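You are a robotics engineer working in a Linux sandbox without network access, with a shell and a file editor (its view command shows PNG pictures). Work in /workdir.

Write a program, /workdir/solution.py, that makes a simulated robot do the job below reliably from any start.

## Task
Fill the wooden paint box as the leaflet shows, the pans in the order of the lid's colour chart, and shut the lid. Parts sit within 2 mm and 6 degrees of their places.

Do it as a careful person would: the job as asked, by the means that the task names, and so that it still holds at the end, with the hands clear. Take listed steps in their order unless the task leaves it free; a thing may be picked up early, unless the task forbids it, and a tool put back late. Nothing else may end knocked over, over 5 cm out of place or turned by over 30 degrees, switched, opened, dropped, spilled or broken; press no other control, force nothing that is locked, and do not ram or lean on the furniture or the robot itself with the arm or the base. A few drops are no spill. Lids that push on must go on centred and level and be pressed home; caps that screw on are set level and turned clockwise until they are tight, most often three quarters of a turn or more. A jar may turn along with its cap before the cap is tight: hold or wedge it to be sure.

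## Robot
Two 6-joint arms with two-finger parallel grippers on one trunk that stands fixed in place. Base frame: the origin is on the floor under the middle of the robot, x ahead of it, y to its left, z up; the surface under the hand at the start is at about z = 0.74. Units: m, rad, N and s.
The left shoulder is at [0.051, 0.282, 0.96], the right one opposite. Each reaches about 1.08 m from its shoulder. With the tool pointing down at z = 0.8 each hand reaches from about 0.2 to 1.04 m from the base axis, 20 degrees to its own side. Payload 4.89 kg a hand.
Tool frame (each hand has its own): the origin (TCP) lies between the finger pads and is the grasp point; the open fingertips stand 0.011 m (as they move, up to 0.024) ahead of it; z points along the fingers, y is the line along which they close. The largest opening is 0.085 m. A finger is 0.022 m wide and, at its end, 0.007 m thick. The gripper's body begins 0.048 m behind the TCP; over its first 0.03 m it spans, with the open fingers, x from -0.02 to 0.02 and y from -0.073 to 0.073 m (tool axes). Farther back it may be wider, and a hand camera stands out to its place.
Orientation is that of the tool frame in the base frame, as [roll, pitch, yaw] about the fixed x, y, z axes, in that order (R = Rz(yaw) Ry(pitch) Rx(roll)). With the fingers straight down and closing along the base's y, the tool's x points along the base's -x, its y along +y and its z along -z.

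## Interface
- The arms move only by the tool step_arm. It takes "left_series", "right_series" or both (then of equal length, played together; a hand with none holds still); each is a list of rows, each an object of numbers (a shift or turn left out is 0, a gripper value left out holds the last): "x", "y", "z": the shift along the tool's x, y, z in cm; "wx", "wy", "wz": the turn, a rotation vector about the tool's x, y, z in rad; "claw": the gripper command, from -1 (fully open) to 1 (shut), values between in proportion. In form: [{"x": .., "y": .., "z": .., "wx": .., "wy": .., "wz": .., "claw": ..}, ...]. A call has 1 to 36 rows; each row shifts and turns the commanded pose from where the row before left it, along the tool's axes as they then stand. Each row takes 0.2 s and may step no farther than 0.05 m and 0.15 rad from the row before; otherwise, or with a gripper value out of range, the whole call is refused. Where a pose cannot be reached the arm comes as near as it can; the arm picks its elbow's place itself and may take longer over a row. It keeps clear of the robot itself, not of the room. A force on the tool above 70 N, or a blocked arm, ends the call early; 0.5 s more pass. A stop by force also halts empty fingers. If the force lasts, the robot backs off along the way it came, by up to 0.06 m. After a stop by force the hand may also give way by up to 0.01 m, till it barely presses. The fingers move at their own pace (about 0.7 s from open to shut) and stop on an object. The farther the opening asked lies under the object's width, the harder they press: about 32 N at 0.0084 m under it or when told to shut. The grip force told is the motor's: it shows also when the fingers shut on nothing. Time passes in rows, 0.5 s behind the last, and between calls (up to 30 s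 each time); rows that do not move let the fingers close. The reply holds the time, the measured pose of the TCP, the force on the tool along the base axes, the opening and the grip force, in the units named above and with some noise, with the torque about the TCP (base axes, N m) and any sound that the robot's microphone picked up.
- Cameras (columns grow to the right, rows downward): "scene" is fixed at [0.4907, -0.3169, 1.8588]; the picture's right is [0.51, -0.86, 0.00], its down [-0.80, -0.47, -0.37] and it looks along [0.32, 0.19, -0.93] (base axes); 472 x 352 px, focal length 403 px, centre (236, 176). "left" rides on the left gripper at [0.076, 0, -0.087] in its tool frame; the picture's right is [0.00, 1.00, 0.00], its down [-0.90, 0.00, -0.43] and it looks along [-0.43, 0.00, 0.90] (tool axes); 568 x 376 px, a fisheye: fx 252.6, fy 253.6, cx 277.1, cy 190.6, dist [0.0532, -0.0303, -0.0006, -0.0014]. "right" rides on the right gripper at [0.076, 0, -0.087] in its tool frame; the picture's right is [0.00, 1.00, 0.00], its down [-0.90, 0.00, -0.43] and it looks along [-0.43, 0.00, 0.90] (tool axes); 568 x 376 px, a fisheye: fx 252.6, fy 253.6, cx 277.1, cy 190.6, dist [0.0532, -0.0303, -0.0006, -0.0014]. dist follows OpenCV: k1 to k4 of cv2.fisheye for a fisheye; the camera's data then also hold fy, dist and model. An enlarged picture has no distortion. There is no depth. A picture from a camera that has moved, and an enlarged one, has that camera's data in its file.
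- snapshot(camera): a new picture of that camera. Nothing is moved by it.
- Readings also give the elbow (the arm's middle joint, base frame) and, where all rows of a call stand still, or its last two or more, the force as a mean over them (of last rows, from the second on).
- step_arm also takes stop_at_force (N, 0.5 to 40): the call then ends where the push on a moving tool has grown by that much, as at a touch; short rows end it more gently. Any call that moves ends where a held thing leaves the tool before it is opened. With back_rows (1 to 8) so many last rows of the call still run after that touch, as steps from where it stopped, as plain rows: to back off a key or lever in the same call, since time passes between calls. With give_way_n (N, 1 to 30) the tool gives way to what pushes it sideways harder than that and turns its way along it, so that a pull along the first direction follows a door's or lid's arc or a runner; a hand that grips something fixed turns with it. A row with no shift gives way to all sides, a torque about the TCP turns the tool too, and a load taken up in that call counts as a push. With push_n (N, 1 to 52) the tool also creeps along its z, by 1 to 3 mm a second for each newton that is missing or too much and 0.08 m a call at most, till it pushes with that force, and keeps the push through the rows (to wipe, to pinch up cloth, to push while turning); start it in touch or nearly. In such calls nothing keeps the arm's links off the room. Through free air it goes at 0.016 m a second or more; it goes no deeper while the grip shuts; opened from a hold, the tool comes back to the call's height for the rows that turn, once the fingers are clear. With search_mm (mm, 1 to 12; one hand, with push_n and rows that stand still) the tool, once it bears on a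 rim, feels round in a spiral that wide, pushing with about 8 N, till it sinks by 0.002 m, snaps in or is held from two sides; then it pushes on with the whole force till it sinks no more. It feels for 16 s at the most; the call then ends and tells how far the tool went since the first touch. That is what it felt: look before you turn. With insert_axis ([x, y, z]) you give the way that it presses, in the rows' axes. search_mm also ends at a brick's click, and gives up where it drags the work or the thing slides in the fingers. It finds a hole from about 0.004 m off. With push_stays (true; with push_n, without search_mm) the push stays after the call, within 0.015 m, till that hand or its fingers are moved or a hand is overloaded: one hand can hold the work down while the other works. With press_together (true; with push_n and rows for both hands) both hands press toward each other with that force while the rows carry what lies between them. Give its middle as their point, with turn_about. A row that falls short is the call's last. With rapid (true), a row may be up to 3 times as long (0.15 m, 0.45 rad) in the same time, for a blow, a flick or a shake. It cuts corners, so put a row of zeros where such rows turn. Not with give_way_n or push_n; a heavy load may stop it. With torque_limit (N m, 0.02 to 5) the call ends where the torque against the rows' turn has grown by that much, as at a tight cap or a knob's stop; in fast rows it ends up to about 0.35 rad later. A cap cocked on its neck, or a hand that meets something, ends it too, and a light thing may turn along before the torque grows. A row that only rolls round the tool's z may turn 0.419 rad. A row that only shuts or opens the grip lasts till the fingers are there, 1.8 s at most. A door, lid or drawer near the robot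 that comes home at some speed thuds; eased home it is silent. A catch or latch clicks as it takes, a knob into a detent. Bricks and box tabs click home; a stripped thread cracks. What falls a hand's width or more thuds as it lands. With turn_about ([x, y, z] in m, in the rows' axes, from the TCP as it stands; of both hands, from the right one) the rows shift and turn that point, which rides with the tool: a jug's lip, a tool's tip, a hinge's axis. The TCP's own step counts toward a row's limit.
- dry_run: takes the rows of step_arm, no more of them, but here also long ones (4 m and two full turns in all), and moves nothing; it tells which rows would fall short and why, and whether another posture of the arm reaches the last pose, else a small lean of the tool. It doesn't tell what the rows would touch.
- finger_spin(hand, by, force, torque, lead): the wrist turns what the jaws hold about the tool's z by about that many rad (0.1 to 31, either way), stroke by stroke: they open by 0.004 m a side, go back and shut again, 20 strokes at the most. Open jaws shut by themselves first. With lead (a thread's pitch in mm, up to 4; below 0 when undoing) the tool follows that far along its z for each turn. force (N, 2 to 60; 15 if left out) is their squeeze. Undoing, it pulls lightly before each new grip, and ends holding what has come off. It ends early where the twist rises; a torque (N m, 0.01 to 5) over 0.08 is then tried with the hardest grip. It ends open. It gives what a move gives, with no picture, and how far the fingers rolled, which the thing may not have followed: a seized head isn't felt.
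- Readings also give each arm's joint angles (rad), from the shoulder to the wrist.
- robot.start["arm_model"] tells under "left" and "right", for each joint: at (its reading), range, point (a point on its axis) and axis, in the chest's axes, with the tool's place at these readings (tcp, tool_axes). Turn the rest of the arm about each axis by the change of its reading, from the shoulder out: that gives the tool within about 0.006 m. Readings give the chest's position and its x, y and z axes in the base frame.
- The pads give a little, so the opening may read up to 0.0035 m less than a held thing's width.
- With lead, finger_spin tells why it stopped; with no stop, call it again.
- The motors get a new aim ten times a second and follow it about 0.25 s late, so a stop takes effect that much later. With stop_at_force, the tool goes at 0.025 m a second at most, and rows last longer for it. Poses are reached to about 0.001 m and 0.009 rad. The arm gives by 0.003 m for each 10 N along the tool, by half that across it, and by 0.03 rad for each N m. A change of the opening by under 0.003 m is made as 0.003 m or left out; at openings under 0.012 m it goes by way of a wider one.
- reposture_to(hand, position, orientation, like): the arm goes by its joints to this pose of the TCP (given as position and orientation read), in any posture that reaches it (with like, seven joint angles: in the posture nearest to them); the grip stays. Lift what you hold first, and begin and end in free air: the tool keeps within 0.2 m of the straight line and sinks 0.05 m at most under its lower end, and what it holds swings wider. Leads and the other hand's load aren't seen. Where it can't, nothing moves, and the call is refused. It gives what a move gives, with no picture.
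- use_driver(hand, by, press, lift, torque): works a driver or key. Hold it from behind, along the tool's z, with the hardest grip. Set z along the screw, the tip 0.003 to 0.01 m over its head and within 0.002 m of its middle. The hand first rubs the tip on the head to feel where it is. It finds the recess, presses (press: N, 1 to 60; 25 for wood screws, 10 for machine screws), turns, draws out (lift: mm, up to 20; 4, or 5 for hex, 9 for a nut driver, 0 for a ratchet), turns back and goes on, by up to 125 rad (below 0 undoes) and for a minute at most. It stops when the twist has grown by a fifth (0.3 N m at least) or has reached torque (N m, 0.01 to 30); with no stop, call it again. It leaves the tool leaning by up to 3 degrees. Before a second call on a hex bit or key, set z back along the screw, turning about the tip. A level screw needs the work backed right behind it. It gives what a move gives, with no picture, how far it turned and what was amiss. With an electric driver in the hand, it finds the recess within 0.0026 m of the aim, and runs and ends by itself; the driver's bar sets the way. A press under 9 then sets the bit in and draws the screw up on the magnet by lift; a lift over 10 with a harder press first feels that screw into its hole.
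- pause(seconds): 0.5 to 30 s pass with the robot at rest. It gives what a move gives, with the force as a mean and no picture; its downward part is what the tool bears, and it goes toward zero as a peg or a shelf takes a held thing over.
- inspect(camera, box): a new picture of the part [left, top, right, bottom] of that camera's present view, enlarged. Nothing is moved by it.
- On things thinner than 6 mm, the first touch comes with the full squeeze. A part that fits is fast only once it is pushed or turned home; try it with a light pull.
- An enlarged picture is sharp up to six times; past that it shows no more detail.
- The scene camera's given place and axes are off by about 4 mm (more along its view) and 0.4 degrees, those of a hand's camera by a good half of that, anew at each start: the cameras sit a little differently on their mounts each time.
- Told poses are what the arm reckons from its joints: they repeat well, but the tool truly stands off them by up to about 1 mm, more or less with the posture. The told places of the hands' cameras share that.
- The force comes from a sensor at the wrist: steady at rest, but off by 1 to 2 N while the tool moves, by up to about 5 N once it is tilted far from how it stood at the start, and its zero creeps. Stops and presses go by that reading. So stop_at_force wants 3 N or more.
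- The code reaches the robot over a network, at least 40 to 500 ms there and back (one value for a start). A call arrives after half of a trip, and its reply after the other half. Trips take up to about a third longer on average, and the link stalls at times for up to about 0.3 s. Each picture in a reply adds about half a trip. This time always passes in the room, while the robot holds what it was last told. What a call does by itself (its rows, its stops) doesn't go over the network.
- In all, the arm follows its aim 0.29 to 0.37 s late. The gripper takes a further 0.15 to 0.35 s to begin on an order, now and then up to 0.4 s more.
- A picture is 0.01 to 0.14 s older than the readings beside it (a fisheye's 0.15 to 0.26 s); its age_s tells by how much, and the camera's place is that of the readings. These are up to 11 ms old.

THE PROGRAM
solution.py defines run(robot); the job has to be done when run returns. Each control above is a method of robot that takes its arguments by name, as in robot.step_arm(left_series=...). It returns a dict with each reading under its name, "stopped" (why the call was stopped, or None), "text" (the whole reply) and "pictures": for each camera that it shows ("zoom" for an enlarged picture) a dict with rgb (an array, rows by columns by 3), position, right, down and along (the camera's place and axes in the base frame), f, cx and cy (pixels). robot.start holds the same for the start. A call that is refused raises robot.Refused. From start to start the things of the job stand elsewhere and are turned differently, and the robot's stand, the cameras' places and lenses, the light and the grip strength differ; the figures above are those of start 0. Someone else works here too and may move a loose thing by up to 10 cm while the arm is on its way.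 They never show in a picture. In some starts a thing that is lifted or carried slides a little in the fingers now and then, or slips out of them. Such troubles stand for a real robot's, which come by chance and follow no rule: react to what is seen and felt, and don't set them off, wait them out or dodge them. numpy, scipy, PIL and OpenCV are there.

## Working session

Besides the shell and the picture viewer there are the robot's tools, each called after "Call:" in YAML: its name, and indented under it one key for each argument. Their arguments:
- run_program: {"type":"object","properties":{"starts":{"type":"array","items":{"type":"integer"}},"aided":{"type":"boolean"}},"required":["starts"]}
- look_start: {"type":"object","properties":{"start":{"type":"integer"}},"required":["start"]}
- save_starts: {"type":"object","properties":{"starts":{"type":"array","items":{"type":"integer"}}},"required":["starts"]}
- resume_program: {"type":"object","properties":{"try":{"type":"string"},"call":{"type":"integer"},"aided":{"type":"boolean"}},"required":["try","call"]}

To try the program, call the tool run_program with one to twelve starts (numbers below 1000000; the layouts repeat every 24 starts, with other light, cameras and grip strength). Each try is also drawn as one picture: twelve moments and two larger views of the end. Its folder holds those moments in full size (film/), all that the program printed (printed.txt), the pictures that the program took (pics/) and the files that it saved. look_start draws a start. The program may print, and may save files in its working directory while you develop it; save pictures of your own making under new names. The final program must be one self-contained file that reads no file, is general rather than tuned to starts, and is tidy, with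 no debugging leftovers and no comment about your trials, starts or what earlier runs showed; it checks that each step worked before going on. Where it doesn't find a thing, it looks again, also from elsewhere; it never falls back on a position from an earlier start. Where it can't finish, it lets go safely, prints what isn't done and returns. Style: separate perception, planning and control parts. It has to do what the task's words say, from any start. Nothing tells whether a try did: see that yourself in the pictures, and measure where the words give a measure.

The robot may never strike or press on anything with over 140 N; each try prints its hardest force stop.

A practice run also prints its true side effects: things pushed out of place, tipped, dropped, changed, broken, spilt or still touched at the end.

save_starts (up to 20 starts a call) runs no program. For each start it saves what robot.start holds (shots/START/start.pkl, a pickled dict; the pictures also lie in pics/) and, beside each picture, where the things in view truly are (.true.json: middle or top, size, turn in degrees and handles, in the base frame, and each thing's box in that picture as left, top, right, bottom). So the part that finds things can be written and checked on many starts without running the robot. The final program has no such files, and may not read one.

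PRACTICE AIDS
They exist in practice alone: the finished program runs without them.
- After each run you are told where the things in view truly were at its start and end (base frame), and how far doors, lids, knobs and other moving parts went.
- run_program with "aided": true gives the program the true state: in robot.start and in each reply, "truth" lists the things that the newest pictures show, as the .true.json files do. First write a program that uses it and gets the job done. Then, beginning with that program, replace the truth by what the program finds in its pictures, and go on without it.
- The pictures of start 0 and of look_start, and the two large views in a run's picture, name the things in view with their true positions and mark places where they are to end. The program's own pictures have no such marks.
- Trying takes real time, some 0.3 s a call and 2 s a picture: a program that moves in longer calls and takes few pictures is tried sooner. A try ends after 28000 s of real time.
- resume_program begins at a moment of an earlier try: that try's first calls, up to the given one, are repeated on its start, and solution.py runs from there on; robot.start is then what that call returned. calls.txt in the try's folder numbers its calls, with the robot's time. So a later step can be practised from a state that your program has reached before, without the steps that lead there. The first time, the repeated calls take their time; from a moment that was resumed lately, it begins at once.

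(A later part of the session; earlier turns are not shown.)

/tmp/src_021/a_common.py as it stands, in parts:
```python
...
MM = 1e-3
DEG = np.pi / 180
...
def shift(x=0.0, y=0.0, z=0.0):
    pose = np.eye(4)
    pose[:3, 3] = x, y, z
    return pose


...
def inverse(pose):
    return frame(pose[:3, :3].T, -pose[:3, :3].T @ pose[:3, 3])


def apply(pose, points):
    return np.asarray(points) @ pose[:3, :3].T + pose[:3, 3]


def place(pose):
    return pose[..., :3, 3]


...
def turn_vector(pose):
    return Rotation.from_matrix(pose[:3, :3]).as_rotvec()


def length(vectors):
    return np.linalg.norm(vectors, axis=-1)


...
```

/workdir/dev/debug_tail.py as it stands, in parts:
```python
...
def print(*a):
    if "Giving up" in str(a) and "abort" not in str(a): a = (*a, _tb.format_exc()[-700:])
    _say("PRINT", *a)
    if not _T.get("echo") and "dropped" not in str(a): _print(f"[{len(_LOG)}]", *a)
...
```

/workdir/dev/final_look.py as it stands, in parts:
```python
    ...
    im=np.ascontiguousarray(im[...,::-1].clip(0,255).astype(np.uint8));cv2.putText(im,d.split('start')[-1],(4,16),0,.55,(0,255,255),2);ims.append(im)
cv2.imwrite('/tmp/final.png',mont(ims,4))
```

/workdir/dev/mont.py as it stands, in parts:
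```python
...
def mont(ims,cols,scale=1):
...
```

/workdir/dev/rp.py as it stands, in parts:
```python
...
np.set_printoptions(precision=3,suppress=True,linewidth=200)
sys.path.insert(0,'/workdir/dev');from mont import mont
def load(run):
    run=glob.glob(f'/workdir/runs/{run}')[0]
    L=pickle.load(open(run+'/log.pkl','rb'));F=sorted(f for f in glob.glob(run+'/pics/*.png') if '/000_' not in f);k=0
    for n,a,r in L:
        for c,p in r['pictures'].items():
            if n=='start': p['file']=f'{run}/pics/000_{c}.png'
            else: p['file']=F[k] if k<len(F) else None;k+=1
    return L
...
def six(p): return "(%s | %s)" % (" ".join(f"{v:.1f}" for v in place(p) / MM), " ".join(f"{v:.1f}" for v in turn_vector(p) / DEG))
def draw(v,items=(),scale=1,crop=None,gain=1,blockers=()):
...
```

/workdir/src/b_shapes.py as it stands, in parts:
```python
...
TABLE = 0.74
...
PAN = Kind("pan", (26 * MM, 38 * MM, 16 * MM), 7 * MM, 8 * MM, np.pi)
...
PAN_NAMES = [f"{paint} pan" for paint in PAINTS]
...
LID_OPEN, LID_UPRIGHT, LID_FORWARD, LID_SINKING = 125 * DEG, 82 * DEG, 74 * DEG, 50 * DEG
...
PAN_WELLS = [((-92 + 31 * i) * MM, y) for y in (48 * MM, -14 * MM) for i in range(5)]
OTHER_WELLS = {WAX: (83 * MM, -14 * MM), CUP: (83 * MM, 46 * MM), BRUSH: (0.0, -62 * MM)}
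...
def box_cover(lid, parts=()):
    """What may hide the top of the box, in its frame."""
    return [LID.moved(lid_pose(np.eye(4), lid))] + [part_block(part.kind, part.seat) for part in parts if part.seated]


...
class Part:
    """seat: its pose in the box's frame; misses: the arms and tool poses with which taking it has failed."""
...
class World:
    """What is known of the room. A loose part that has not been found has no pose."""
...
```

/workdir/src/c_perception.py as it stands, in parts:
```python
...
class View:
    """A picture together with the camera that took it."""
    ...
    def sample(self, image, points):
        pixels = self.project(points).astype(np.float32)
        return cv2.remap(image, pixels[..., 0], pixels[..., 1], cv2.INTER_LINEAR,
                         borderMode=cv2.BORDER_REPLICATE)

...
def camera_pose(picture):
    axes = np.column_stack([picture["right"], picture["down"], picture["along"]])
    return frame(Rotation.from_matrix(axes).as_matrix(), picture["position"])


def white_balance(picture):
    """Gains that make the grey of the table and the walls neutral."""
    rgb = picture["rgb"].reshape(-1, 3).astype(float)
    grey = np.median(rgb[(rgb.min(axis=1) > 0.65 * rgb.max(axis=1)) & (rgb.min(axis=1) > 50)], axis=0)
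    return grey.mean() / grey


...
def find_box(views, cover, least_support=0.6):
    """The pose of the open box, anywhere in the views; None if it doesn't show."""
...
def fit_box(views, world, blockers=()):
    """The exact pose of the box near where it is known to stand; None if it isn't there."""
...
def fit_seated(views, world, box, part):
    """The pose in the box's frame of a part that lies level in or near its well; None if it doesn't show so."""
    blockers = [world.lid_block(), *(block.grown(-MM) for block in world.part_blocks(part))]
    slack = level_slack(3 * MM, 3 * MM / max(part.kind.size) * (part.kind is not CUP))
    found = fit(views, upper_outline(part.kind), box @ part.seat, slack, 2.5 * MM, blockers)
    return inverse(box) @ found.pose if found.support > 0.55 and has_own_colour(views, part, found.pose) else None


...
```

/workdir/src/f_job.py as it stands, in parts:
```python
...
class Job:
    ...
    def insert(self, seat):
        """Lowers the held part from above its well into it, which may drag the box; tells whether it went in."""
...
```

```bash
cd /workdir && export OMP_NUM_THREADS=1 OPENBLAS_NUM_THREADS=1 && tail -22 runs/032_start2028/calls.txt | cut -c1-110; ls runs/032_start2028/pics | grep png | tail -9; ls runs/032_start2039/pics | grep png | tail -9
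```

```text
267 534.9 s inspect
268 537.5 s step_arm
269 539.5 s step_arm
270 540.7 s step_arm
271 542.4 s step_arm
272 542.5 s inspect
273 542.6 s inspect
274 546.1 s step_arm
275 546.2 s snapshot
276 551.4 s step_arm
277 551.4 s inspect
278 552.0 s snapshot
279 554.1 s step_arm
280 564.8 s step_arm
281 569.5 s step_arm
282 571.8 s step_arm
283 574.3 s pause
284 574.4 s snapshot
285 576.5 s step_arm
286 580.7 s step_arm
287 582.0 s step_arm
288 586.1 s step_arm
300_zoom.png
302_zoom.png
303_zoom.png
309_zoom.png
310_zoom.png
312_right.png
314_zoom.png
315_right.png
322_right.png
271_zoom.png
274_zoom.png
275_zoom.png
280_zoom.png
281_zoom.png
283_right.png
286_zoom.png
287_left.png
294_left.png
```

```bash
cd /workdir && export OMP_NUM_THREADS=1 OPENBLAS_NUM_THREADS=1 && cat > dev/verify.py <<'E'
import sys,json; sys.path.insert(0,'/workdir/dev')
from rp import *
def V(f):
    p=json.load(open(f[:-3]+'json'));p['rgb']=np.array(Image.open(f).convert('RGB'))
    return View(p,camera_pose(p),BAL)
def world(b):
    W=World(.45,1.25,-.8,shift(1.3,-.9,TABLE),b)
    W.parts=[Part(n,k,shift(*w,k.size[2]/2-k.well_depth),None,None,True) for n,k,w in [(n,PAN,w) for n,w in zip(PAN_NAMES,PAN_WELLS)]+[(k.name,k,w) for k,w in OTHER_WELLS.items()]]
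    return W
ims=[]
for d in sorted(glob.glob('/workdir/runs/'+sys.argv[1]+'_*')):
    A=sorted(glob.glob(d+'/pics/*.png'))
    i=max(i for i in range(2,len(A)) if 'zoom' not in A[i] and 'zoom' in A[i-1] and 'zoom' in A[i-2])
    side=A[i].split('_')[-1]
    BAL=white_balance({'rgb':np.array(Image.open(d+'/pics/000_'+side).convert('RGB'))})
    v=V(A[i]);W=world(None);b=find_box([v],box_cover(LID_OPEN,W.parts),0.4)
    if b is None: print(d,'none');ims.append(cv2.resize(draw(v),(330,250)));continue
    out=[]
    for vs in ([V(g) for g in A[i-2:i]],[v]):
        W.box=b
        for _ in range(4):
            n=fit_box(vs,W)
            if n is not None: W.box=n
        p=fit_seated(vs,W,W.box,W.parts[-1]);out.append('None' if p is None else six(inverse(W.parts[-1].seat)@p))
    offs=[inverse(q.seat)@p for q in W.parts[:-1] for p in [fit_seated([v],W,W.box,q)] if p is not None]
    print(os.path.basename(d),'brush',*out,'| %d others, max %.1f mm %.1f deg'%(len(offs),max(length(place(o)) for o in offs)/MM,max(length(turn_vector(o)) for o in offs)/DEG))
    xs,ys=np.meshgrid(np.linspace(-.132,.132,330),np.linspace(.1,-.1,250))
    im=v.sample(v.rgb,apply(b,np.dstack([xs,ys,0*xs+.006])))
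    im=np.ascontiguousarray(im[...,::-1].clip(0,255).astype(np.uint8));cv2.putText(im,d.split('start')[-1],(4,16),0,.55,(0,255,255),2);ims.append(im)
cv2.imwrite('/tmp/final.png',mont(ims,4))
E
python dev/verify.py 032
```

```text
032_start2028 brush (-0.5 1.0 0.0 | -0.0 0.0 -0.2) (-0.3 0.8 -0.0 | 0.0 -0.0 0.1) | 12 others, max 0.9 mm 0.6 deg
032_start2029 brush (0.4 0.3 0.0 | 0.0 -0.0 0.4) (-0.0 0.9 0.0 | -0.0 0.0 0.0) | 12 others, max 0.7 mm 0.4 deg
032_start2030 brush (0.1 0.8 0.0 | 0.0 -0.0 0.9) (0.0 0.7 -0.0 | 0.0 0.0 0.7) | 12 others, max 1.0 mm 0.4 deg
032_start2031 brush (0.0 0.3 0.0 | -0.0 -0.0 0.4) (-0.2 0.5 0.0 | -0.0 0.0 0.2) | 12 others, max 0.8 mm 0.5 deg
032_start2032 brush (0.4 0.2 0.0 | -0.0 -0.0 0.3) (-0.0 0.5 -0.0 | 0.0 -0.0 0.1) | 12 others, max 0.7 mm 0.7 deg
032_start2033 brush (0.0 0.4 0.0 | 0.0 -0.0 0.1) (-0.5 0.7 0.0 | 0.0 -0.0 0.1) | 12 others, max 0.9 mm 0.6 deg
032_start2034 brush (0.5 0.3 0.0 | -0.0 -0.0 0.3) (0.6 0.6 0.0 | -0.0 -0.0 0.0) | 12 others, max 0.6 mm 0.6 deg
032_start2035 brush (0.6 -0.3 0.0 | -0.0 0.0 -0.0) (0.6 0.2 -0.0 | 0.0 -0.0 -0.4) | 12 others, max 0.9 mm 0.6 deg
032_start2036 brush (0.2 -0.2 0.0 | 0.0 0.0 -0.0) (0.2 0.6 -0.0 | 0.0 -0.0 -0.4) | 12 others, max 0.9 mm 0.4 deg
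032_start2037 brush (-0.3 -0.2 -0.0 | 0.0 -0.0 0.0) (0.0 0.3 -0.0 | 0.0 -0.0 -0.3) | 12 others, max 1.0 mm 0.3 deg
032_start2038 brush (0.2 0.3 0.0 | 0.0 -0.0 0.2) (-0.2 0.4 0.0 | -0.0 -0.0 -0.2) | 12 others, max 1.2 mm 0.4 deg
032_start2039 brush (-0.6 0.1 -0.0 | -0.0 0.0 0.2) (-0.8 0.4 -0.0 | 0.0 -0.0 0.0) | 11 others, max 1.0 mm 0.4 deg
```

View /tmp/final.png

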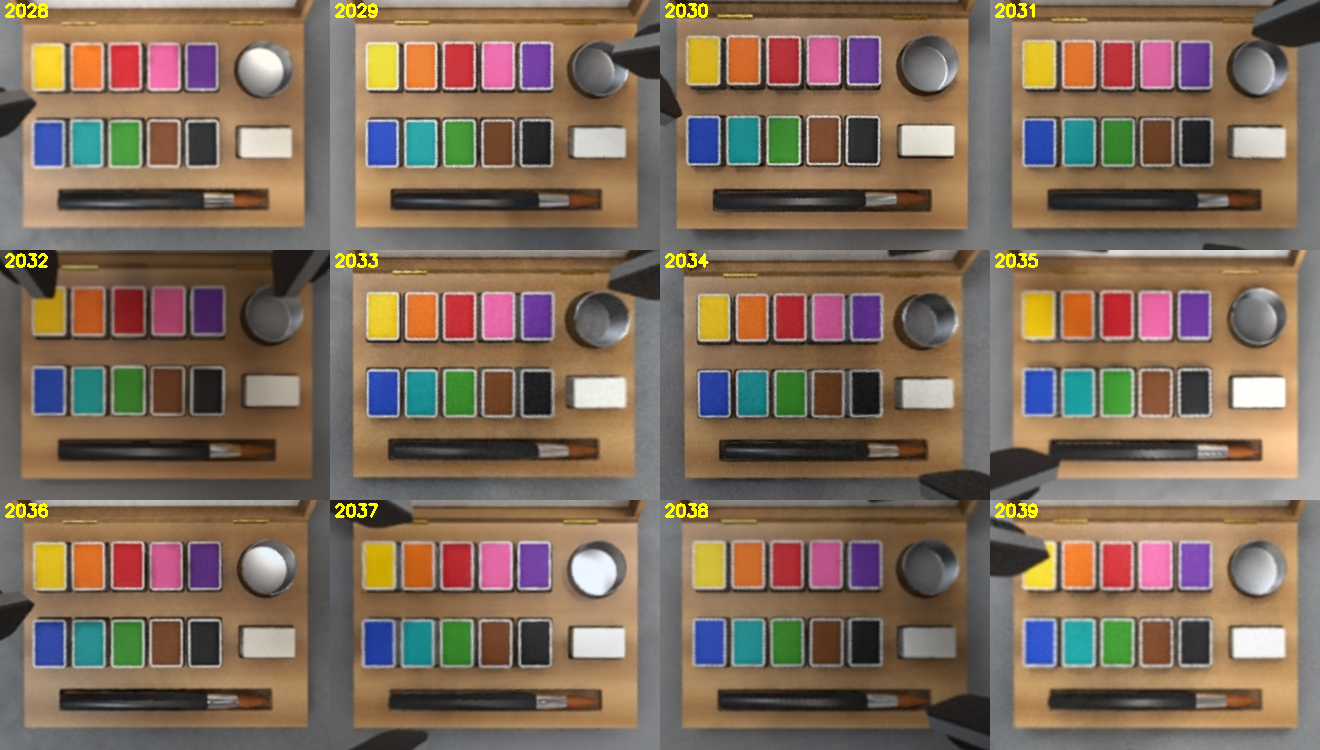

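Call:
run_program:
  starts: [3000,3001,3002,3003,3004,3005,3006,3007,3008,3009,3010,3011]

```text
start 3000: the program ran to its end; ended at 614 s after 290 calls; force stops 0; side effects: none; picture: runs/033_start3000/film.png
truly, at the start (base frame, m): wooden paint box middle [0.873, -0.013, 0.751], turned 20.0 degrees; large green pan middle [0.679, 0.326, 0.748], turned 79.0 degrees; large red pan middle [0.681, 0.19, 0.748], turned -14.0 degrees; large blue pan middle [0.8, 0.231, 0.748], turned 87.0 degrees; large yellow pan middle [0.887, 0.157, 0.748], turned -62.0 degrees; large black pan middle [0.973, 0.22, 0.748], turned 80.0 degrees; large pink pan middle [0.687, 0.093, 0.748], turned -158.0 degrees; large brown pan middle [0.722, -0.333, 0.748], turned 88.0 degrees; large teal pan middle [0.825, -0.301, 0.748], turned 108.0 degrees; large orange pan middle [0.682, -0.245, 0.748], turned -155.0 degrees; large purple pan middle [0.765, -0.175, 0.748], turned -64.0 degrees; steel water cup middle [0.695, -0.059, 0.751], turned -178.0 degrees; white wax block middle [0.94, 0.341, 0.747], turned -109.0 degrees; travel brush middle [0.909, -0.276, 0.747], turned 153.0 degrees; paint box lid middle [0.824, 0.122, 0.824], turned to 125.0 degrees (shut 0.0, open 125.0)
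truly, at the end (base frame, m): wooden paint box middle [0.87, -0.014, 0.751], turned 20.0 degrees; large green pan middle [0.847, -0.037, 0.763], turned 20.0 degrees; large red pan middle [0.825, 0.021, 0.763], turned 20.0 degrees; large blue pan middle [0.789, -0.059, 0.763], turned -159.0 degrees; large yellow pan middle [0.767, -0.001, 0.763], turned 21.0 degrees; large pink pan middle [0.854, 0.032, 0.763], turned -159.0 degrees; large brown pan middle [0.876, -0.026, 0.763], turned 20.0 degrees; large teal pan middle [0.818, -0.048, 0.763], turned -159.0 degrees; large orange pan middle [0.797, 0.01, 0.763], turned -160.0 degrees; large purple pan middle [0.883, 0.043, 0.763], turned 20.0 degrees; steel water cup middle [0.932, 0.058, 0.761], turned -24.0 degrees; travel brush middle [0.892, -0.072, 0.765], turned -94.0 degrees
truly, parts that move: paint box lid turns from 0 (shut) to 125 (open) degrees: 125 at the start, -0 to 125 on the way, -0 at the end
Trying again: the brown pan isn't where it was.
The box is filled and shut.

start 3001: the program ran to its end; ended at 539 s after 278 calls; force stops 0; side effects: none; picture: runs/033_start3001/film.png
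truly, at the start (base frame, m): wooden paint box middle [0.803, -0.18, 0.751], turned -87.0 degrees; large green pan middle [0.715, 0.171, 0.748], turned 95.0 degrees; large red pan middle [1.009, -0.075, 0.748], turned -83.0 degrees; large blue pan middle [0.654, -0.151, 0.748], turned -173.0 degrees; large yellow pan middle [0.667, 0.016, 0.748], turned -84.0 degrees; large black pan middle [0.628, -0.067, 0.748], turned 13.0 degrees; large pink pan middle [0.755, -0.009, 0.748], turned -113.0 degrees; large brown pan middle [0.58, -0.198, 0.748], turned 5.0 degrees; large teal pan middle [0.612, -0.456, 0.748], turned -35.0 degrees; large orange pan middle [0.644, -0.281, 0.748], turned 112.0 degrees; large purple pan middle [0.896, -0.426, 0.748], turned 103.0 degrees; steel water cup middle [0.712, -0.435, 0.751], turned -39.0 degrees; white wax block middle [0.782, 0.068, 0.747], turned 175.0 degrees; travel brush middle [0.809, -0.418, 0.747], turned 177.0 degrees
truly, at the end (base frame, m): wooden paint box middle [0.802, -0.181, 0.751], turned -87.0 degrees; large green pan middle [0.787, -0.152, 0.763], turned 93.0 degrees; large red pan middle [0.848, -0.149, 0.763], turned -87.0 degrees; large blue pan middle [0.783, -0.09, 0.763], turned -87.0 degrees; large yellow pan middle [0.846, -0.087, 0.763], turned -87.0 degrees; large black pan middle [0.79, -0.214, 0.763], turned 93.0 degrees; large pink pan middle [0.85, -0.18, 0.763], turned -87.0 degrees; large brown pan middle [0.789, -0.183, 0.763], turned 93.0 degrees; large teal pan middle [0.785, -0.121, 0.763], turned 93.0 degrees; large orange pan middle [0.847, -0.118, 0.763], turned -87.0 degrees; large purple pan middle [0.852, -0.211, 0.763], turned -86.0 degrees; steel water cup middle [0.853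, -0.261, 0.761], turned -22.0 degrees; white wax block middle [0.793, -0.264, 0.764], turned 93.0 degrees; travel brush middle [0.742, -0.184, 0.765], turned 159.0 degrees
truly, parts that move: paint box lid turns from 0 (shut) to 125 (open) degrees: 125 at the start, -0 to 125 on the way, -0 at the end
The box is filled and shut.

start 3002: the program ran to its end; ended at 555 s after 278 calls; force stops 0; side effects: none; picture: runs/033_start3002/film.png
truly, at the start (base frame, m): wooden paint box middle [0.88, -0.119, 0.751], turned -16.0 degrees; large green pan middle [0.822, 0.097, 0.748], turned -105.0 degrees; large red pan middle [0.693, -0.249, 0.748], turned 57.0 degrees; large blue pan middle [0.638, 0.201, 0.748], turned -119.0 degrees; large yellow pan middle [0.715, 0.221, 0.748], turned 152.0 degrees; large black pan middle [0.661, -0.034, 0.748], turned -149.0 degrees; large pink pan middle [0.657, 0.119, 0.748], turned 138.0 degrees; large brown pan middle [0.611, -0.274, 0.748], turned -47.0 degrees; large teal pan middle [0.635, -0.198, 0.748], turned -167.0 degrees; large orange pan middle [0.689, -0.318, 0.748], turned -79.0 degrees; large purple pan middle [0.577, -0.363, 0.748], turned -12.0 degrees; steel water cup middle [0.77, -0.414, 0.751], turned -163.0 degrees; white wax block middle [0.917, 0.12, 0.747], turned 39.0 degrees; travel brush middle [0.861, -0.403, 0.747], turned 151.0 degrees; paint box leaflet middle [1.011, -0.524, 0.873], turned -91.0 degrees
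truly, at the end (base frame, m): wooden paint box middle [0.88, -0.12, 0.751], turned -16.0 degrees; large green pan middle [0.847, -0.125, 0.763], turned -16.0 degrees; large red pan middle [0.864, -0.066, 0.763], turned -16.0 degrees; large blue pan middle [0.787, -0.108, 0.763], turned 164.0 degrees; large yellow pan middle [0.804, -0.049, 0.763], turned 164.0 degrees; large black pan middle [0.907, -0.142, 0.763], turned 164.0 degrees; large pink pan middle [0.894, -0.074, 0.763], turned 164.0 degrees; large brown pan middle [0.877, -0.134, 0.763], turned 164.0 degrees; large teal pan middle [0.817, -0.117, 0.763], turned 164.0 degrees; large orange pan middle [0.834, -0.057, 0.763], turned -16.0 degrees; large purple pan middle [0.924, -0.083, 0.763], turned 164.0 degrees; steel water cup middle [0.972, -0.099, 0.761], turned -109.0 degrees; white wax block middle [0.956, -0.156, 0.764], turned -16.0 degrees; travel brush middle [0.863, -0.18, 0.765], turned -130.0 degrees
truly, parts that move: paint box lid turns from 0 (shut) to 125 (open) degrees: 125 at the start, -0 to 125 on the way, -0 at the end
Trying again: a part slipped out of the fingers.
Trying again: the brown pan isn't where it was.
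The box is filled and shut.

start 3003: the program ran to its end; ended at 656 s after 290 calls; force stops 0; side effects: none; picture: runs/033_start3003/film.png
truly, at the start (base frame, m): wooden paint box middle [0.687, 0.058, 0.751], turned 5.0 degrees; large green pan middle [0.793, 0.221, 0.748], turned 49.0 degrees; large red pan middle [0.659, 0.232, 0.748], turned -144.0 degrees; large blue pan middle [0.793, 0.308, 0.748], turned -145.0 degrees; large yellow pan middle [0.621, 0.392, 0.748], turned 96.0 degrees; large black pan middle [0.874, 0.375, 0.748], turned -13.0 degrees; large pink pan middle [1.021, 0.225, 0.748], turned -9.0 degrees; large brown pan middle [0.978, 0.023, 0.748], turned -170.0 degrees; large teal pan middle [0.641, -0.101, 0.748], turned -110.0 degrees; large orange pan middle [0.859, -0.041, 0.748], turned 176.0 degrees; large purple pan middle [0.753, -0.313, 0.748], turned -22.0 degrees; steel water cup middle [0.651, -0.219, 0.751], turned 113.0 degrees; white wax block middle [0.708, 0.361, 0.747], turned 73.0 degrees; travel brush middle [0.768, -0.172, 0.747], turned 170.0 degrees; paint box lid middle [0.674, 0.202, 0.824], turned to 125.0 degrees (shut 0.0, open 125.0)
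truly, at the end (base frame, m): wooden paint box middle [0.682, 0.061, 0.751], turned 4.0 degrees; large green pan middle [0.653, 0.045, 0.763], turned 4.0 degrees; large red pan middle [0.648, 0.107, 0.763], turned -176.0 degrees; large blue pan middle [0.591, 0.041, 0.763], turned 4.0 degrees; large yellow pan middle [0.587, 0.103, 0.763], turned 4.0 degrees; large black pan middle [0.714, 0.05, 0.763], turned 4.0 degrees; large pink pan middle [0.679, 0.109, 0.763], turned 4.0 degrees; large brown pan middle [0.684, 0.048, 0.763], turned 4.0 degrees; large teal pan middle [0.622, 0.043, 0.763], turned -176.0 degrees; large orange pan middle [0.617, 0.105, 0.763], turned -176.0 degrees; large purple pan middle [0.71, 0.111, 0.763], turned 4.0 degrees; steel water cup middle [0.761, 0.113, 0.761], turned 156.0 degrees; white wax block middle [0.765, 0.053, 0.764], turned -175.0 degrees; travel brush middle [0.686, 0.0, 0.765], turned -110.0 degrees
truly, parts that move: paint box lid turns from 0 (shut) to 125 (open) degrees: 125 at the start, -0 to 125 on the way, -0 at the end
Trying again: a part slipped out of the fingers.
Trying again: a part slipped out of the fingers.
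Trying again: a part slipped out of the fingers.
The box is filled and shut.

start 3004: the program ran to its end; ended at 600 s after 316 calls; force stops 0; side effects: none; picture: runs/033_start3004/film.png
truly, at the start (base frame, m): wooden paint box middle [0.882, -0.094, 0.751], turned 3.0 degrees; large green pan middle [0.57, 0.205, 0.748], turned -79.0 degrees; large red pan middle [0.779, 0.064, 0.748], turned 82.0 degrees; large blue pan middle [0.639, 0.156, 0.748], turned -96.0 degrees; large yellow pan middle [0.954, 0.044, 0.748], turned -27.0 degrees; large black pan middle [0.815, 0.175, 0.748], turned -145.0 degrees; large pink pan middle [0.687, -0.149, 0.748], turned 147.0 degrees; large brown pan middle [0.72, -0.232, 0.748], turned -180.0 degrees; large teal pan middle [0.551, -0.203, 0.748], turned 35.0 degrees; large orange pan middle [0.624, -0.292, 0.748], turned 22.0 degrees; large purple pan middle [0.782, -0.451, 0.748], turned 51.0 degrees; steel water cup middle [0.705, -0.407, 0.751], turned 95.0 degrees; white wax block middle [0.629, 0.032, 0.747], turned 117.0 degrees; travel brush middle [0.801, -0.296, 0.747], turned 146.0 degrees; paint box lid middle [0.875, 0.05, 0.824], turned to 125.0 degrees (shut 0.0, open 125.0)
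truly, at the end (base frame, m): wooden paint box middle [0.88, -0.096, 0.751], turned 3.0 degrees; large blue pan middle [0.789, -0.115, 0.763], turned -177.0 degrees; large yellow pan middle [0.786, -0.053, 0.763], turned 3.0 degrees; large black pan middle [0.913, -0.109, 0.763], turned 3.0 degrees; large teal pan middle [0.82, -0.114, 0.763], turned 3.0 degrees; large orange pan middle [0.817, -0.052, 0.763], turned 3.0 degrees; white wax block middle [0.964, -0.106, 0.764], turned 3.0 degrees
truly, parts that move: paint box lid turns from 0 (shut) to 125 (open) degrees: 125 at the start, -0 to 125 on the way, -0 at the end
The box is filled and shut.

start 3005: the program ran to its end; ended at 652 s after 277 calls; force stops 0; side effects: none; picture: runs/033_start3005/film.png
truly, at the start (base frame, m): wooden paint box middle [0.772, 0.031, 0.751], turned -92.0 degrees; large green pan middle [0.804, 0.349, 0.748], turned 61.0 degrees; large red pan middle [0.756, 0.189, 0.748], turned -24.0 degrees; large blue pan middle [0.794, 0.281, 0.748], turned 36.0 degrees; large yellow pan middle [0.842, 0.2, 0.748], turned 47.0 degrees; large black pan middle [0.552, 0.34, 0.748], turned 31.0 degrees; large pink pan middle [0.702, 0.246, 0.748], turned -103.0 degrees; large brown pan middle [0.614, 0.043, 0.748], turned 53.0 degrees; large teal pan middle [0.656, -0.345, 0.748], turned 177.0 degrees; large orange pan middle [0.692, -0.156, 0.748], turned 109.0 degrees; large purple pan middle [0.778, -0.132, 0.748], turned -2.0 degrees; steel water cup middle [0.751, -0.218, 0.751], turned -80.0 degrees; white wax block middle [0.711, 0.396, 0.747], turned 148.0 degrees; travel brush middle [0.924, -0.138, 0.747], turned 151.0 degrees; paint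 box lid middle [0.917, 0.026, 0.824], turned to 125.0 degrees (shut 0.0, open 125.0)
truly, at the end (base frame, m): wooden paint box middle [0.768, 0.029, 0.751], turned -92.0 degrees; large green pan middle [0.755, 0.059, 0.763], turned -92.0 degrees; large red pan middle [0.818, 0.058, 0.763], turned -92.0 degrees; large blue pan middle [0.757, 0.121, 0.763], turned 88.0 degrees; large yellow pan middle [0.82, 0.12, 0.763], turned -92.0 degrees; large black pan middle [0.753, -0.003, 0.763], turned -91.0 degrees; large pink pan middle [0.816, 0.027, 0.763], turned 88.0 degrees; large brown pan middle [0.754, 0.028, 0.763], turned 88.0 degrees; large teal pan middle [0.756, 0.09, 0.763], turned -92.0 degrees; large orange pan middle [0.819, 0.089, 0.763], turned 88.0 degrees; large purple pan middle [0.815, -0.004, 0.763], turned 88.0 degrees; steel water cup middle [0.812, -0.055, 0.761], turned -67.0 degrees; white wax block middle [0.751, -0.054, 0.764], turned 89.0 degrees; travel brush middle [0.707, 0.03, 0.765], turned 154.0 degrees
truly, parts that move: paint box lid turns from 0 (shut) to 125 (open) degrees: 125 at the start, -0 to 125 on the way, -0 at the end
Trying again: the blue pan isn't where it was.
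The box is filled and shut.

start 3006: the program ran to its end; ended at 643 s after 299 calls; force stops 0; side effects: none; picture: runs/033_start3006/film.png
truly, at the start (base frame, m): wooden paint box middle [0.735, -0.062, 0.751], turned 152.0 degrees; large green pan middle [0.933, 0.088, 0.748], turned 66.0 degrees; large red pan middle [0.722, 0.108, 0.748], turned -94.0 degrees; large blue pan middle [0.842, 0.121, 0.748], turned -29.0 degrees; large yellow pan middle [0.886, 0.184, 0.748], turned -153.0 degrees; large black pan middle [0.768, 0.225, 0.748], turned 84.0 degrees; large pink pan middle [0.633, 0.141, 0.748], turned 179.0 degrees; large brown pan middle [0.578, -0.324, 0.748], turned -130.0 degrees; large teal pan middle [0.732, -0.368, 0.748], turned -120.0 degrees; large orange pan middle [0.534, -0.197, 0.748], turned 73.0 degrees; large purple pan middle [0.891, -0.262, 0.748], turned -117.0 degrees; steel water cup middle [0.76, -0.292, 0.751], turned 89.0 degrees; white wax block middle [0.539, 0.237, 0.747], turned -178.0 degrees; travel brush middle [0.822, -0.301, 0.747], turned 158.0 degrees; paint box lid middle [0.668, -0.19, 0.824], turned to 125.0 degrees (shut 0.0, open 125.0)
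truly, at the end (base frame, m): wooden paint box middle [0.735, -0.063, 0.751], turned 153.0 degrees; large green pan middle [0.768, -0.064, 0.763], turned -27.0 degrees; large red pan middle [0.739, -0.119, 0.763], turned -27.0 degrees; large blue pan middle [0.823, -0.093, 0.763], turned -27.0 degrees; large yellow pan middle [0.795, -0.148, 0.763], turned 152.0 degrees; large black pan middle [0.713, -0.036, 0.763], turned -27.0 degrees; large pink pan middle [0.712, -0.105, 0.763], turned 152.0 degrees; large brown pan middle [0.74, -0.05, 0.763], turned 153.0 degrees; large teal pan middle [0.796, -0.078, 0.763], turned 153.0 degrees; large orange pan middle [0.767, -0.134, 0.763], turned -28.0 degrees; large purple pan middle [0.685, -0.091, 0.763], turned 153.0 degrees; steel water cup middle [0.64, -0.066, 0.761], turned -149.0 degrees; white wax block middle [0.667, -0.012, 0.764], turned 153.0 degrees; travel brush middle [0.763, -0.007, 0.765], turned 38.0 degrees
truly, parts that move: paint box lid turns from 0 (shut) to 125 (open) degrees: 125 at the start, -0 to 125 on the way, -0 at the end
Trying again: a part slipped out of the fingers.
Trying again: the orange pan isn't where it was.
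Trying again: a part slipped out of the fingers.
The box is filled and shut.

start 3007: the program ran to its end; ended at 547 s after 264 calls; force stops 0; side effects: none; picture: runs/033_start3007/film.png
truly, at the start (base frame, m): wooden paint box middle [0.78, 0.008, 0.751], turned 0.0 degrees; large green pan middle [0.853, -0.129, 0.748], turned -48.0 degrees; large red pan middle [0.771, 0.209, 0.748], turned 36.0 degrees; large blue pan middle [0.829, 0.272, 0.748], turned 40.0 degrees; large yellow pan middle [0.943, -0.009, 0.748], turned -92.0 degrees; large black pan middle [0.933, 0.146, 0.748], turned -103.0 degrees; large pink pan middle [0.576, 0.22, 0.748], turned -101.0 degrees; large brown pan middle [0.623, -0.119, 0.748], turned -91.0 degrees; large teal pan middle [0.697, -0.202, 0.748], turned 144.0 degrees; large orange pan middle [0.824, -0.334, 0.748], turned 31.0 degrees; large purple pan middle [0.852, -0.439, 0.748], turned -47.0 degrees; steel water cup middle [0.695, -0.339, 0.751], turned -59.0 degrees; white wax block middle [0.847, -0.223, 0.747], turned 10.0 degrees; travel brush middle [0.942, -0.268, 0.747], turned 157.0 degrees; paint box lid middle [0.781, 0.153, 0.824], turned to 125.0 degrees (shut 0.0, open 125.0)
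truly, at the end (base frame, m): wooden paint box middle [0.78, 0.005, 0.751], turned 0.0 degrees; large green pan middle [0.75, -0.009, 0.763], turned 0.0 degrees; large red pan middle [0.749, 0.053, 0.763], turned 0.0 degrees; large blue pan middle [0.688, -0.01, 0.763], turned -179.0 degrees; large yellow pan middle [0.688, 0.052, 0.763], turned 180.0 degrees; large black pan middle [0.812, -0.009, 0.763], turned 1.0 degrees; large pink pan middle [0.78, 0.053, 0.763], turned -180.0 degrees; large brown pan middle [0.781, -0.009, 0.763], turned 1.0 degrees; large teal pan middle [0.719, -0.01, 0.763], turned -180.0 degrees; large orange pan middle [0.718, 0.053, 0.763], turned 1.0 degrees; large purple pan middle [0.811, 0.053, 0.763], turned 1.0 degrees; steel water cup middle [0.863, 0.052, 0.761], turned 3.0 degrees; white wax block middle [0.863, -0.008, 0.764], turned 0.0 degrees; travel brush middle [0.781, -0.057, 0.765], turned -113.0 degrees
truly, parts that move: paint box lid turns from 0 (shut) to 125 (open) degrees: 125 at the start, -0 to 125 on the way, -0 at the end
The box is filled and shut.

start 3008: the program ran to its end; ended at 554 s after 267 calls; force stops 0; side effects: none; picture: runs/033_start3008/film.png
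truly, at the start (base frame, m): wooden paint box middle [0.846, -0.083, 0.751], turned 10.0 degrees; large green pan middle [0.614, 0.166, 0.748], turned -21.0 degrees; large red pan middle [0.569, -0.117, 0.748], turned 158.0 degrees; large blue pan middle [0.736, 0.091, 0.748], turned -84.0 degrees; large yellow pan middle [0.562, 0.25, 0.748], turned 129.0 degrees; large black pan middle [0.555, 0.033, 0.748], turned -176.0 degrees; large pink pan middle [0.886, 0.169, 0.748], turned 32.0 degrees; large brown pan middle [0.711, -0.304, 0.748], turned 60.0 degrees; large teal pan middle [0.657, -0.423, 0.748], turned -152.0 degrees; large orange pan middle [0.61, -0.359, 0.748], turned -45.0 degrees; large purple pan middle [0.647, -0.071, 0.748], turned 29.0 degrees; steel water cup middle [0.725, -0.232, 0.751], turned -158.0 degrees; white wax block middle [0.824, 0.197, 0.747], turned 35.0 degrees; travel brush middle [0.813, -0.326, 0.747], turned 172.0 degrees; paint box lid middle [0.821, 0.059, 0.824], turned to 125.0 degrees (shut 0.0, open 125.0)
truly, at the end (base frame, m): wooden paint box middle [0.846, -0.083, 0.751], turned 10.0 degrees; large green pan middle [0.818, -0.103, 0.763], turned 10.0 degrees; large red pan middle [0.808, -0.041, 0.763], turned -170.0 degrees; large blue pan middle [0.757, -0.113, 0.763], turned 10.0 degrees; large yellow pan middle [0.747, -0.052, 0.763], turned -170.0 degrees; large black pan middle [0.88, -0.092, 0.763], turned -170.0 degrees; large pink pan middle [0.838, -0.036, 0.763], turned -170.0 degrees; large brown pan middle [0.849, -0.097, 0.763], turned 10.0 degrees; large teal pan middle [0.788, -0.108, 0.763], turned -170.0 degrees; large orange pan middle [0.777, -0.047, 0.763], turned 10.0 degrees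; large purple pan middle [0.869, -0.03, 0.763], turned 10.0 degrees; steel water cup middle [0.92, -0.024, 0.761], turned -103.0 degrees; white wax block middle [0.93, -0.083, 0.764], turned 10.0 degrees; travel brush middle [0.856, -0.145, 0.765], turned -104.0 degrees
truly, parts that move: paint box lid turns from 0 (shut) to 125 (open) degrees: 125 at the start, -0 to 125 on the way, -0 at the end
The box is filled and shut.

start 3009: the program ran to its end; ended at 552 s after 267 calls; force stops 0; side effects: none; picture: runs/033_start3009/film.png
truly, at the start (base frame, m): wooden paint box middle [0.78, -0.019, 0.751], turned -102.0 degrees; large green pan middle [0.786, 0.183, 0.748], turned 175.0 degrees; large red pan middle [0.667, 0.15, 0.748], turned 14.0 degrees; large blue pan middle [0.837, 0.315, 0.748], turned -148.0 degrees; large yellow pan middle [0.603, -0.002, 0.748], turned 128.0 degrees; large black pan middle [0.563, 0.217, 0.748], turned -36.0 degrees; large pink pan middle [0.968, 0.208, 0.748], turned 70.0 degrees; large brown pan middle [0.712, -0.352, 0.748], turned 143.0 degrees; large teal pan middle [0.622, -0.161, 0.748], turned 170.0 degrees; large orange pan middle [0.761, -0.254, 0.748], turned -133.0 degrees; large purple pan middle [0.881, -0.247, 0.748], turned 92.0 degrees; steel water cup middle [0.808, -0.411, 0.751], turned -26.0 degrees; white wax block middle [0.689, 0.299, 0.747], turned 125.0 degrees; travel brush middle [0.809, -0.273, 0.747], turned 152.0 degrees; paint box lid middle [0.921, -0.05, 0.824], turned to 125.0 degrees (shut 0.0, open 125.0)
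truly, at the end (base frame, m): wooden paint box middle [0.779, -0.018, 0.751], turned -103.0 degrees; large green pan middle [0.772, 0.014, 0.763], turned 77.0 degrees; large red pan middle [0.833, 0.0, 0.763], turned 77.0 degrees; large blue pan middle [0.786, 0.074, 0.763], turned 77.0 degrees; large yellow pan middle [0.847, 0.061, 0.763], turned 77.0 degrees; large black pan middle [0.758, -0.046, 0.763], turned -103.0 degrees; large pink pan middle [0.826, -0.03, 0.763], turned 77.0 degrees; large brown pan middle [0.766, -0.016, 0.763], turned -103.0 degrees; large teal pan middle [0.779, 0.044, 0.763], turned -103.0 degrees; large orange pan middle [0.84, 0.03, 0.763], turned -103.0 degrees; large purple pan middle [0.819, -0.06, 0.763], turned 77.0 degrees; steel water cup middle [0.805, -0.109, 0.761], turned -9.0 degrees; white wax block middle [0.747, -0.096, 0.764], turned 78.0 degrees; travel brush middle [0.72, -0.004, 0.765], turned 142.0 degrees
truly, parts that move: paint box lid turns from 0 (shut) to 125 (open) degrees: 125 at the start, -0 to 125 on the way, -0 at the end
The box is filled and shut.

start 3010: the program ran to its end; ended at 747 s after 300 calls; force stops 0; side effects: none; picture: runs/033_start3010/film.png
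truly, at the start (base frame, m): wooden paint box middle [0.913, 0.057, 0.751], turned -9.0 degrees; large green pan middle [0.712, -0.035, 0.748], turned 154.0 degrees; large red pan middle [0.689, 0.173, 0.748], turned -52.0 degrees; large blue pan middle [0.911, 0.207, 0.748], turned 77.0 degrees; large yellow pan middle [0.564, 0.052, 0.748], turned -136.0 degrees; large black pan middle [0.8, 0.256, 0.748], turned -132.0 degrees; large pink pan middle [0.675, 0.261, 0.748], turned -159.0 degrees; large brown pan middle [0.755, -0.275, 0.748], turned -84.0 degrees; large teal pan middle [0.579, -0.035, 0.748], turned 120.0 degrees; large orange pan middle [0.616, -0.214, 0.748], turned -151.0 degrees; large purple pan middle [0.634, 0.022, 0.748], turned -108.0 degrees; steel water cup middle [0.75, -0.143, 0.751], turned 148.0 degrees; white wax block middle [0.61, -0.092, 0.747], turned -10.0 degrees; travel brush middle [0.848, -0.184, 0.747], turned 137.0 degrees
truly, at the end (base frame, m): wooden paint box middle [0.914, 0.056, 0.751], turned -9.0 degrees; large green pan middle [0.882, 0.047, 0.763], turned 171.0 degrees; large red pan middle [0.892, 0.108, 0.763], turned -9.0 degrees; large blue pan middle [0.821, 0.057, 0.763], turned 171.0 degrees; large yellow pan middle [0.831, 0.118, 0.763], turned 171.0 degrees; large black pan middle [0.943, 0.037, 0.763], turned 171.0 degrees; large pink pan middle [0.922, 0.104, 0.763], turned 171.0 degrees; large brown pan middle [0.913, 0.042, 0.763], turned -9.0 degrees; large teal pan middle [0.852, 0.052, 0.763], turned 171.0 degrees; large orange pan middle [0.862, 0.113, 0.763], turned 171.0 degrees; large purple pan middle [0.953, 0.098, 0.763], turned -9.0 degrees; steel water cup middle [1.003, 0.088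, 0.761], turned 154.0 degrees; white wax block middle [0.993, 0.029, 0.764], turned -9.0 degrees; travel brush middle [0.904, -0.005, 0.765], turned -123.0 degrees
truly, parts that move: paint box lid turns from 0 (shut) to 125 (open) degrees: 125 at the start, -0 to 125 on the way, -0 at the end
The box is filled and shut.

start 3011: the program ran to its end; ended at 361 s after 117 calls; force stops 0; side effects: none; picture: runs/033_start3011/film.png
truly, at the start (base frame, m): wooden paint box middle [0.747, -0.164, 0.751], turned -80.0 degrees; large green pan middle [0.649, 0.181, 0.748], turned -78.0 degrees; large red pan middle [0.875, 0.014, 0.748], turned -105.0 degrees; large blue pan middle [0.82, 0.076, 0.748], turned 78.0 degrees; large yellow pan middle [0.96, -0.035, 0.748], turned -68.0 degrees; large black pan middle [0.909, 0.084, 0.748], turned 1.0 degrees; large pink pan middle [0.855, 0.189, 0.748], turned -50.0 degrees; large orange pan middle [0.864, -0.524, 0.748], turned 7.0 degrees; large purple pan middle [0.754, -0.37, 0.748], turned 7.0 degrees; steel water cup middle [0.711, -0.448, 0.751], turned -64.0 degrees; white wax block middle [1.034, 0.035, 0.747], turned -22.0 degrees; travel brush middle [0.909, -0.379, 0.747], turned 174.0 degrees; paint box lid middle [0.889, -0.139, 0.824], turned to 125.0 degrees (shut 0.0, open 125.0)
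truly, at the end (base frame, m): wooden paint box middle [0.747, -0.164, 0.751], turned -80.0 degrees; large green pan middle [0.649, 0.181, 0.748], turned -78.0 degrees; large red pan middle [0.875, 0.014, 0.748], turned -105.0 degrees; large blue pan middle [0.82, 0.076, 0.748], turned 78.0 degrees; large yellow pan middle [1.041, -0.048, 0.748], turned -66.0 degrees; large black pan middle [0.909, 0.084, 0.748], turned 1.0 degrees; large pink pan middle [0.855, 0.189, 0.748], turned -50.0 degrees; large brown pan middle [0.588, -0.151, 0.748], turned -69.0 degrees; large teal pan middle [0.618, -0.239, 0.748], turned 26.0 degrees; large orange pan middle [0.864, -0.524, 0.748], turned 7.0 degrees; large purple pan middle [0.754, -0.37, 0.748], turned 7.0 degrees; steel water cup middle [0.711, -0.448, 0.751], turned -64.0 degrees; white wax block middle [1.034, 0.035, 0.747], turned -22.0 degrees; travel brush middle [0.909, -0.379, 0.747], turned 174.0 degrees
truly, parts that move: paint box lid turns from 0 (shut) to 125 (open) degrees: 125 at the start, 73.9 to 125 on the way, 125 at the end
Trying again: the yellow pan isn't where it was.
Trying again: no hand gets at the yellow pan.
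Trying again: no hand gets at the yellow pan.
Trying again: no hand gets at the yellow pan.
Trying again: no hand gets at the yellow pan.
Trying again: no hand gets at the yellow pan.
Trying again: no hand gets at the yellow pan.
Trying again: no hand gets at the yellow pan.
Trying again: no hand gets at the yellow pan.
Trying again: no hand gets at the yellow pan.
Trying again: no hand gets at the yellow pan.
Trying again: no hand gets at the yellow pan.
Giving up: a step failed time and again (Defeat).
Not done: the yellow pan isn't in its place; the orange pan isn't in its place; the red pan isn't in its place; the pink pan isn't in its place; the purple pan isn't in its place; the blue pan isn't in its place; the teal pan isn't in its place; the green pan isn't in its place; the brown pan isn't in its place; the black pan isn't in its place; the wax block isn't in its place; the water cup isn't in its place; the brush isn't in its place; the lid isn't shut.
```

View /workdir/runs/033_start3011/film.png

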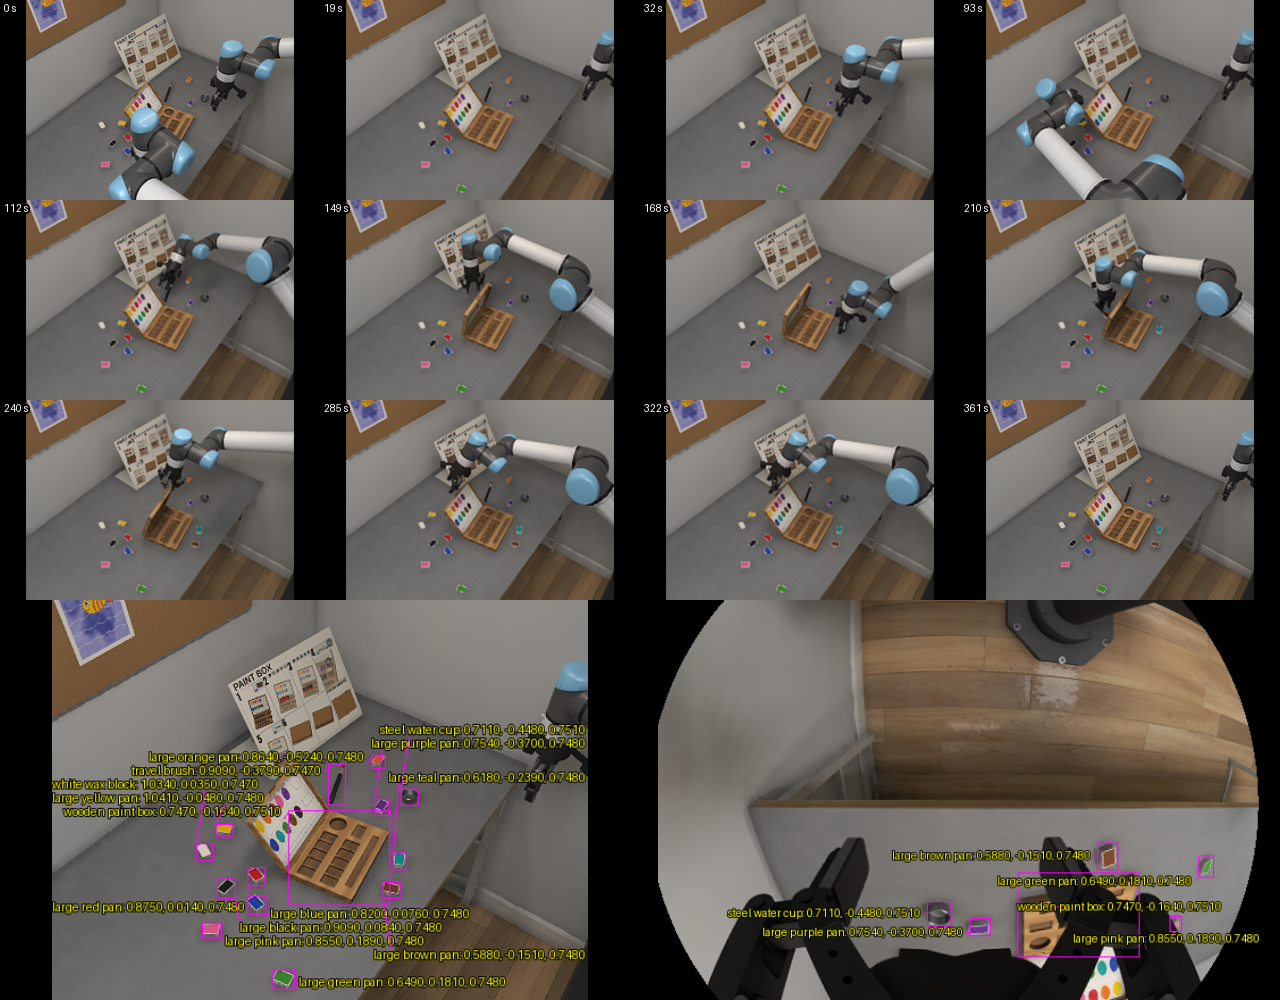

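```bash
cd /workdir && export OMP_NUM_THREADS=1 OPENBLAS_NUM_THREADS=1 && mv runs/033_start3011 runs/x033_start3011 && python dev/verify.py 033; mv runs/x033_start3011 runs/033_start3011; head -30 dev/t19.py; head -30 dev/t18.py; grep -l "room" dev/*.py
```

```text
033_start3000 brush (0.5 -0.6 0.0 | -0.0 0.0 0.2) (0.2 0.1 0.0 | -0.0 0.0 -0.1) | 12 others, max 1.1 mm 0.6 deg
033_start3001 brush (0.5 1.3 0.0 | 0.0 0.0 -0.2) (-0.0 1.1 0.0 | 0.0 0.0 -0.1) | 12 others, max 0.9 mm 0.6 deg
033_start3002 brush (0.9 0.1 0.0 | 0.0 0.0 0.1) (0.6 0.2 0.0 | -0.0 0.0 0.0) | 12 others, max 0.7 mm 0.2 deg
033_start3003 brush (-0.2 0.0 0.0 | 0.0 -0.0 0.0) (-0.3 0.4 0.0 | -0.0 0.0 -0.1) | 12 others, max 0.9 mm 0.7 deg
033_start3004 brush (0.2 0.3 0.0 | -0.0 -0.0 0.2) (0.1 1.0 -0.0 | 0.0 -0.0 0.0) | 12 others, max 0.7 mm 0.4 deg
033_start3005 brush (-0.2 0.0 0.0 | -0.0 0.0 0.4) (0.5 0.4 -0.0 | 0.0 -0.0 -0.1) | 12 others, max 1.5 mm 0.9 deg
033_start3006 brush (-0.0 -0.2 0.0 | 0.0 -0.0 0.1) (0.7 0.2 -0.0 | 0.0 -0.0 -0.2) | 12 others, max 0.8 mm 0.6 deg
033_start3007 brush (0.4 -0.1 0.0 | 0.0 0.0 0.6) (0.1 0.8 0.0 | 0.0 0.0 0.3) | 12 others, max 0.8 mm 0.6 deg
033_start3008 brush (0.3 -0.2 0.0 | -0.0 0.0 0.4) (-0.4 0.5 0.0 | -0.0 -0.0 0.0) | 12 others, max 0.8 mm 0.5 deg
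033_start3009 brush (-0.3 0.9 -0.0 | -0.0 -0.0 -0.5) (0.3 0.5 -0.0 | 0.0 -0.0 -0.3) | 12 others, max 0.5 mm 0.5 deg
033_start3010 brush (0.9 0.4 -0.0 | -0.0 0.0 0.4) (0.2 0.9 -0.0 | 0.0 -0.0 0.0) | 12 others, max 0.9 mm 0.4 deg
import sys,re; sys.path.insert(0,'/workdir/dev')
from rp import *
L=load('030_start2023');ims=[]
for n in (265,270,272,273,274,278,284,295):
    for c,p in L[n-1][2]['pictures'].items(): ims.append(cv2.resize(cv2.imread(p['file']),(470,352)))
show(ims,4)
import sys,re; sys.path.insert(0,'/workdir/dev')
from rp import *
for d in sorted(glob.glob('runs/02[2367]_*')):
    L=pickle.load(open(d+'/log.pkl','rb'));known=corr=None;D=[];H=[];none=0
    for l in open(d+'/trace.txt'):
        if 'find_box False' in l: none+=1
        m=re.match(r'\[(\d+) .*(find_box|fit_box).* (\S+),(\S+),(\S+)@(\S+)$',l)
        if not m: continue
        b=shift(float(m[3])*MM,float(m[4])*MM,BOX_TOP)@turn(float(m[6])*DEG*Z)
        dist=lambda a,c:round(length(BOX.moved(a).corners()-BOX.moved(c).corners()).max()/MM,1)
        if known is None or m[2]=='fit_box': known=b
        elif L[int(m[1])-1][1].get('camera')=='scene':
            if corr is not None:
                D.append(float(dist(corr@b,known)))
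                if D[-1]>8: known=corr@b
            corr=known@inverse(b)
        else: H.append(float(dist(b,known)))
    print(d[5:],len(D),none,sorted(D)[-4:],sorted(H)[-3:])
dev/lay.py
dev/solution_021.py
dev/solution_024.py
dev/solution_025.py
dev/solution_032.py
```

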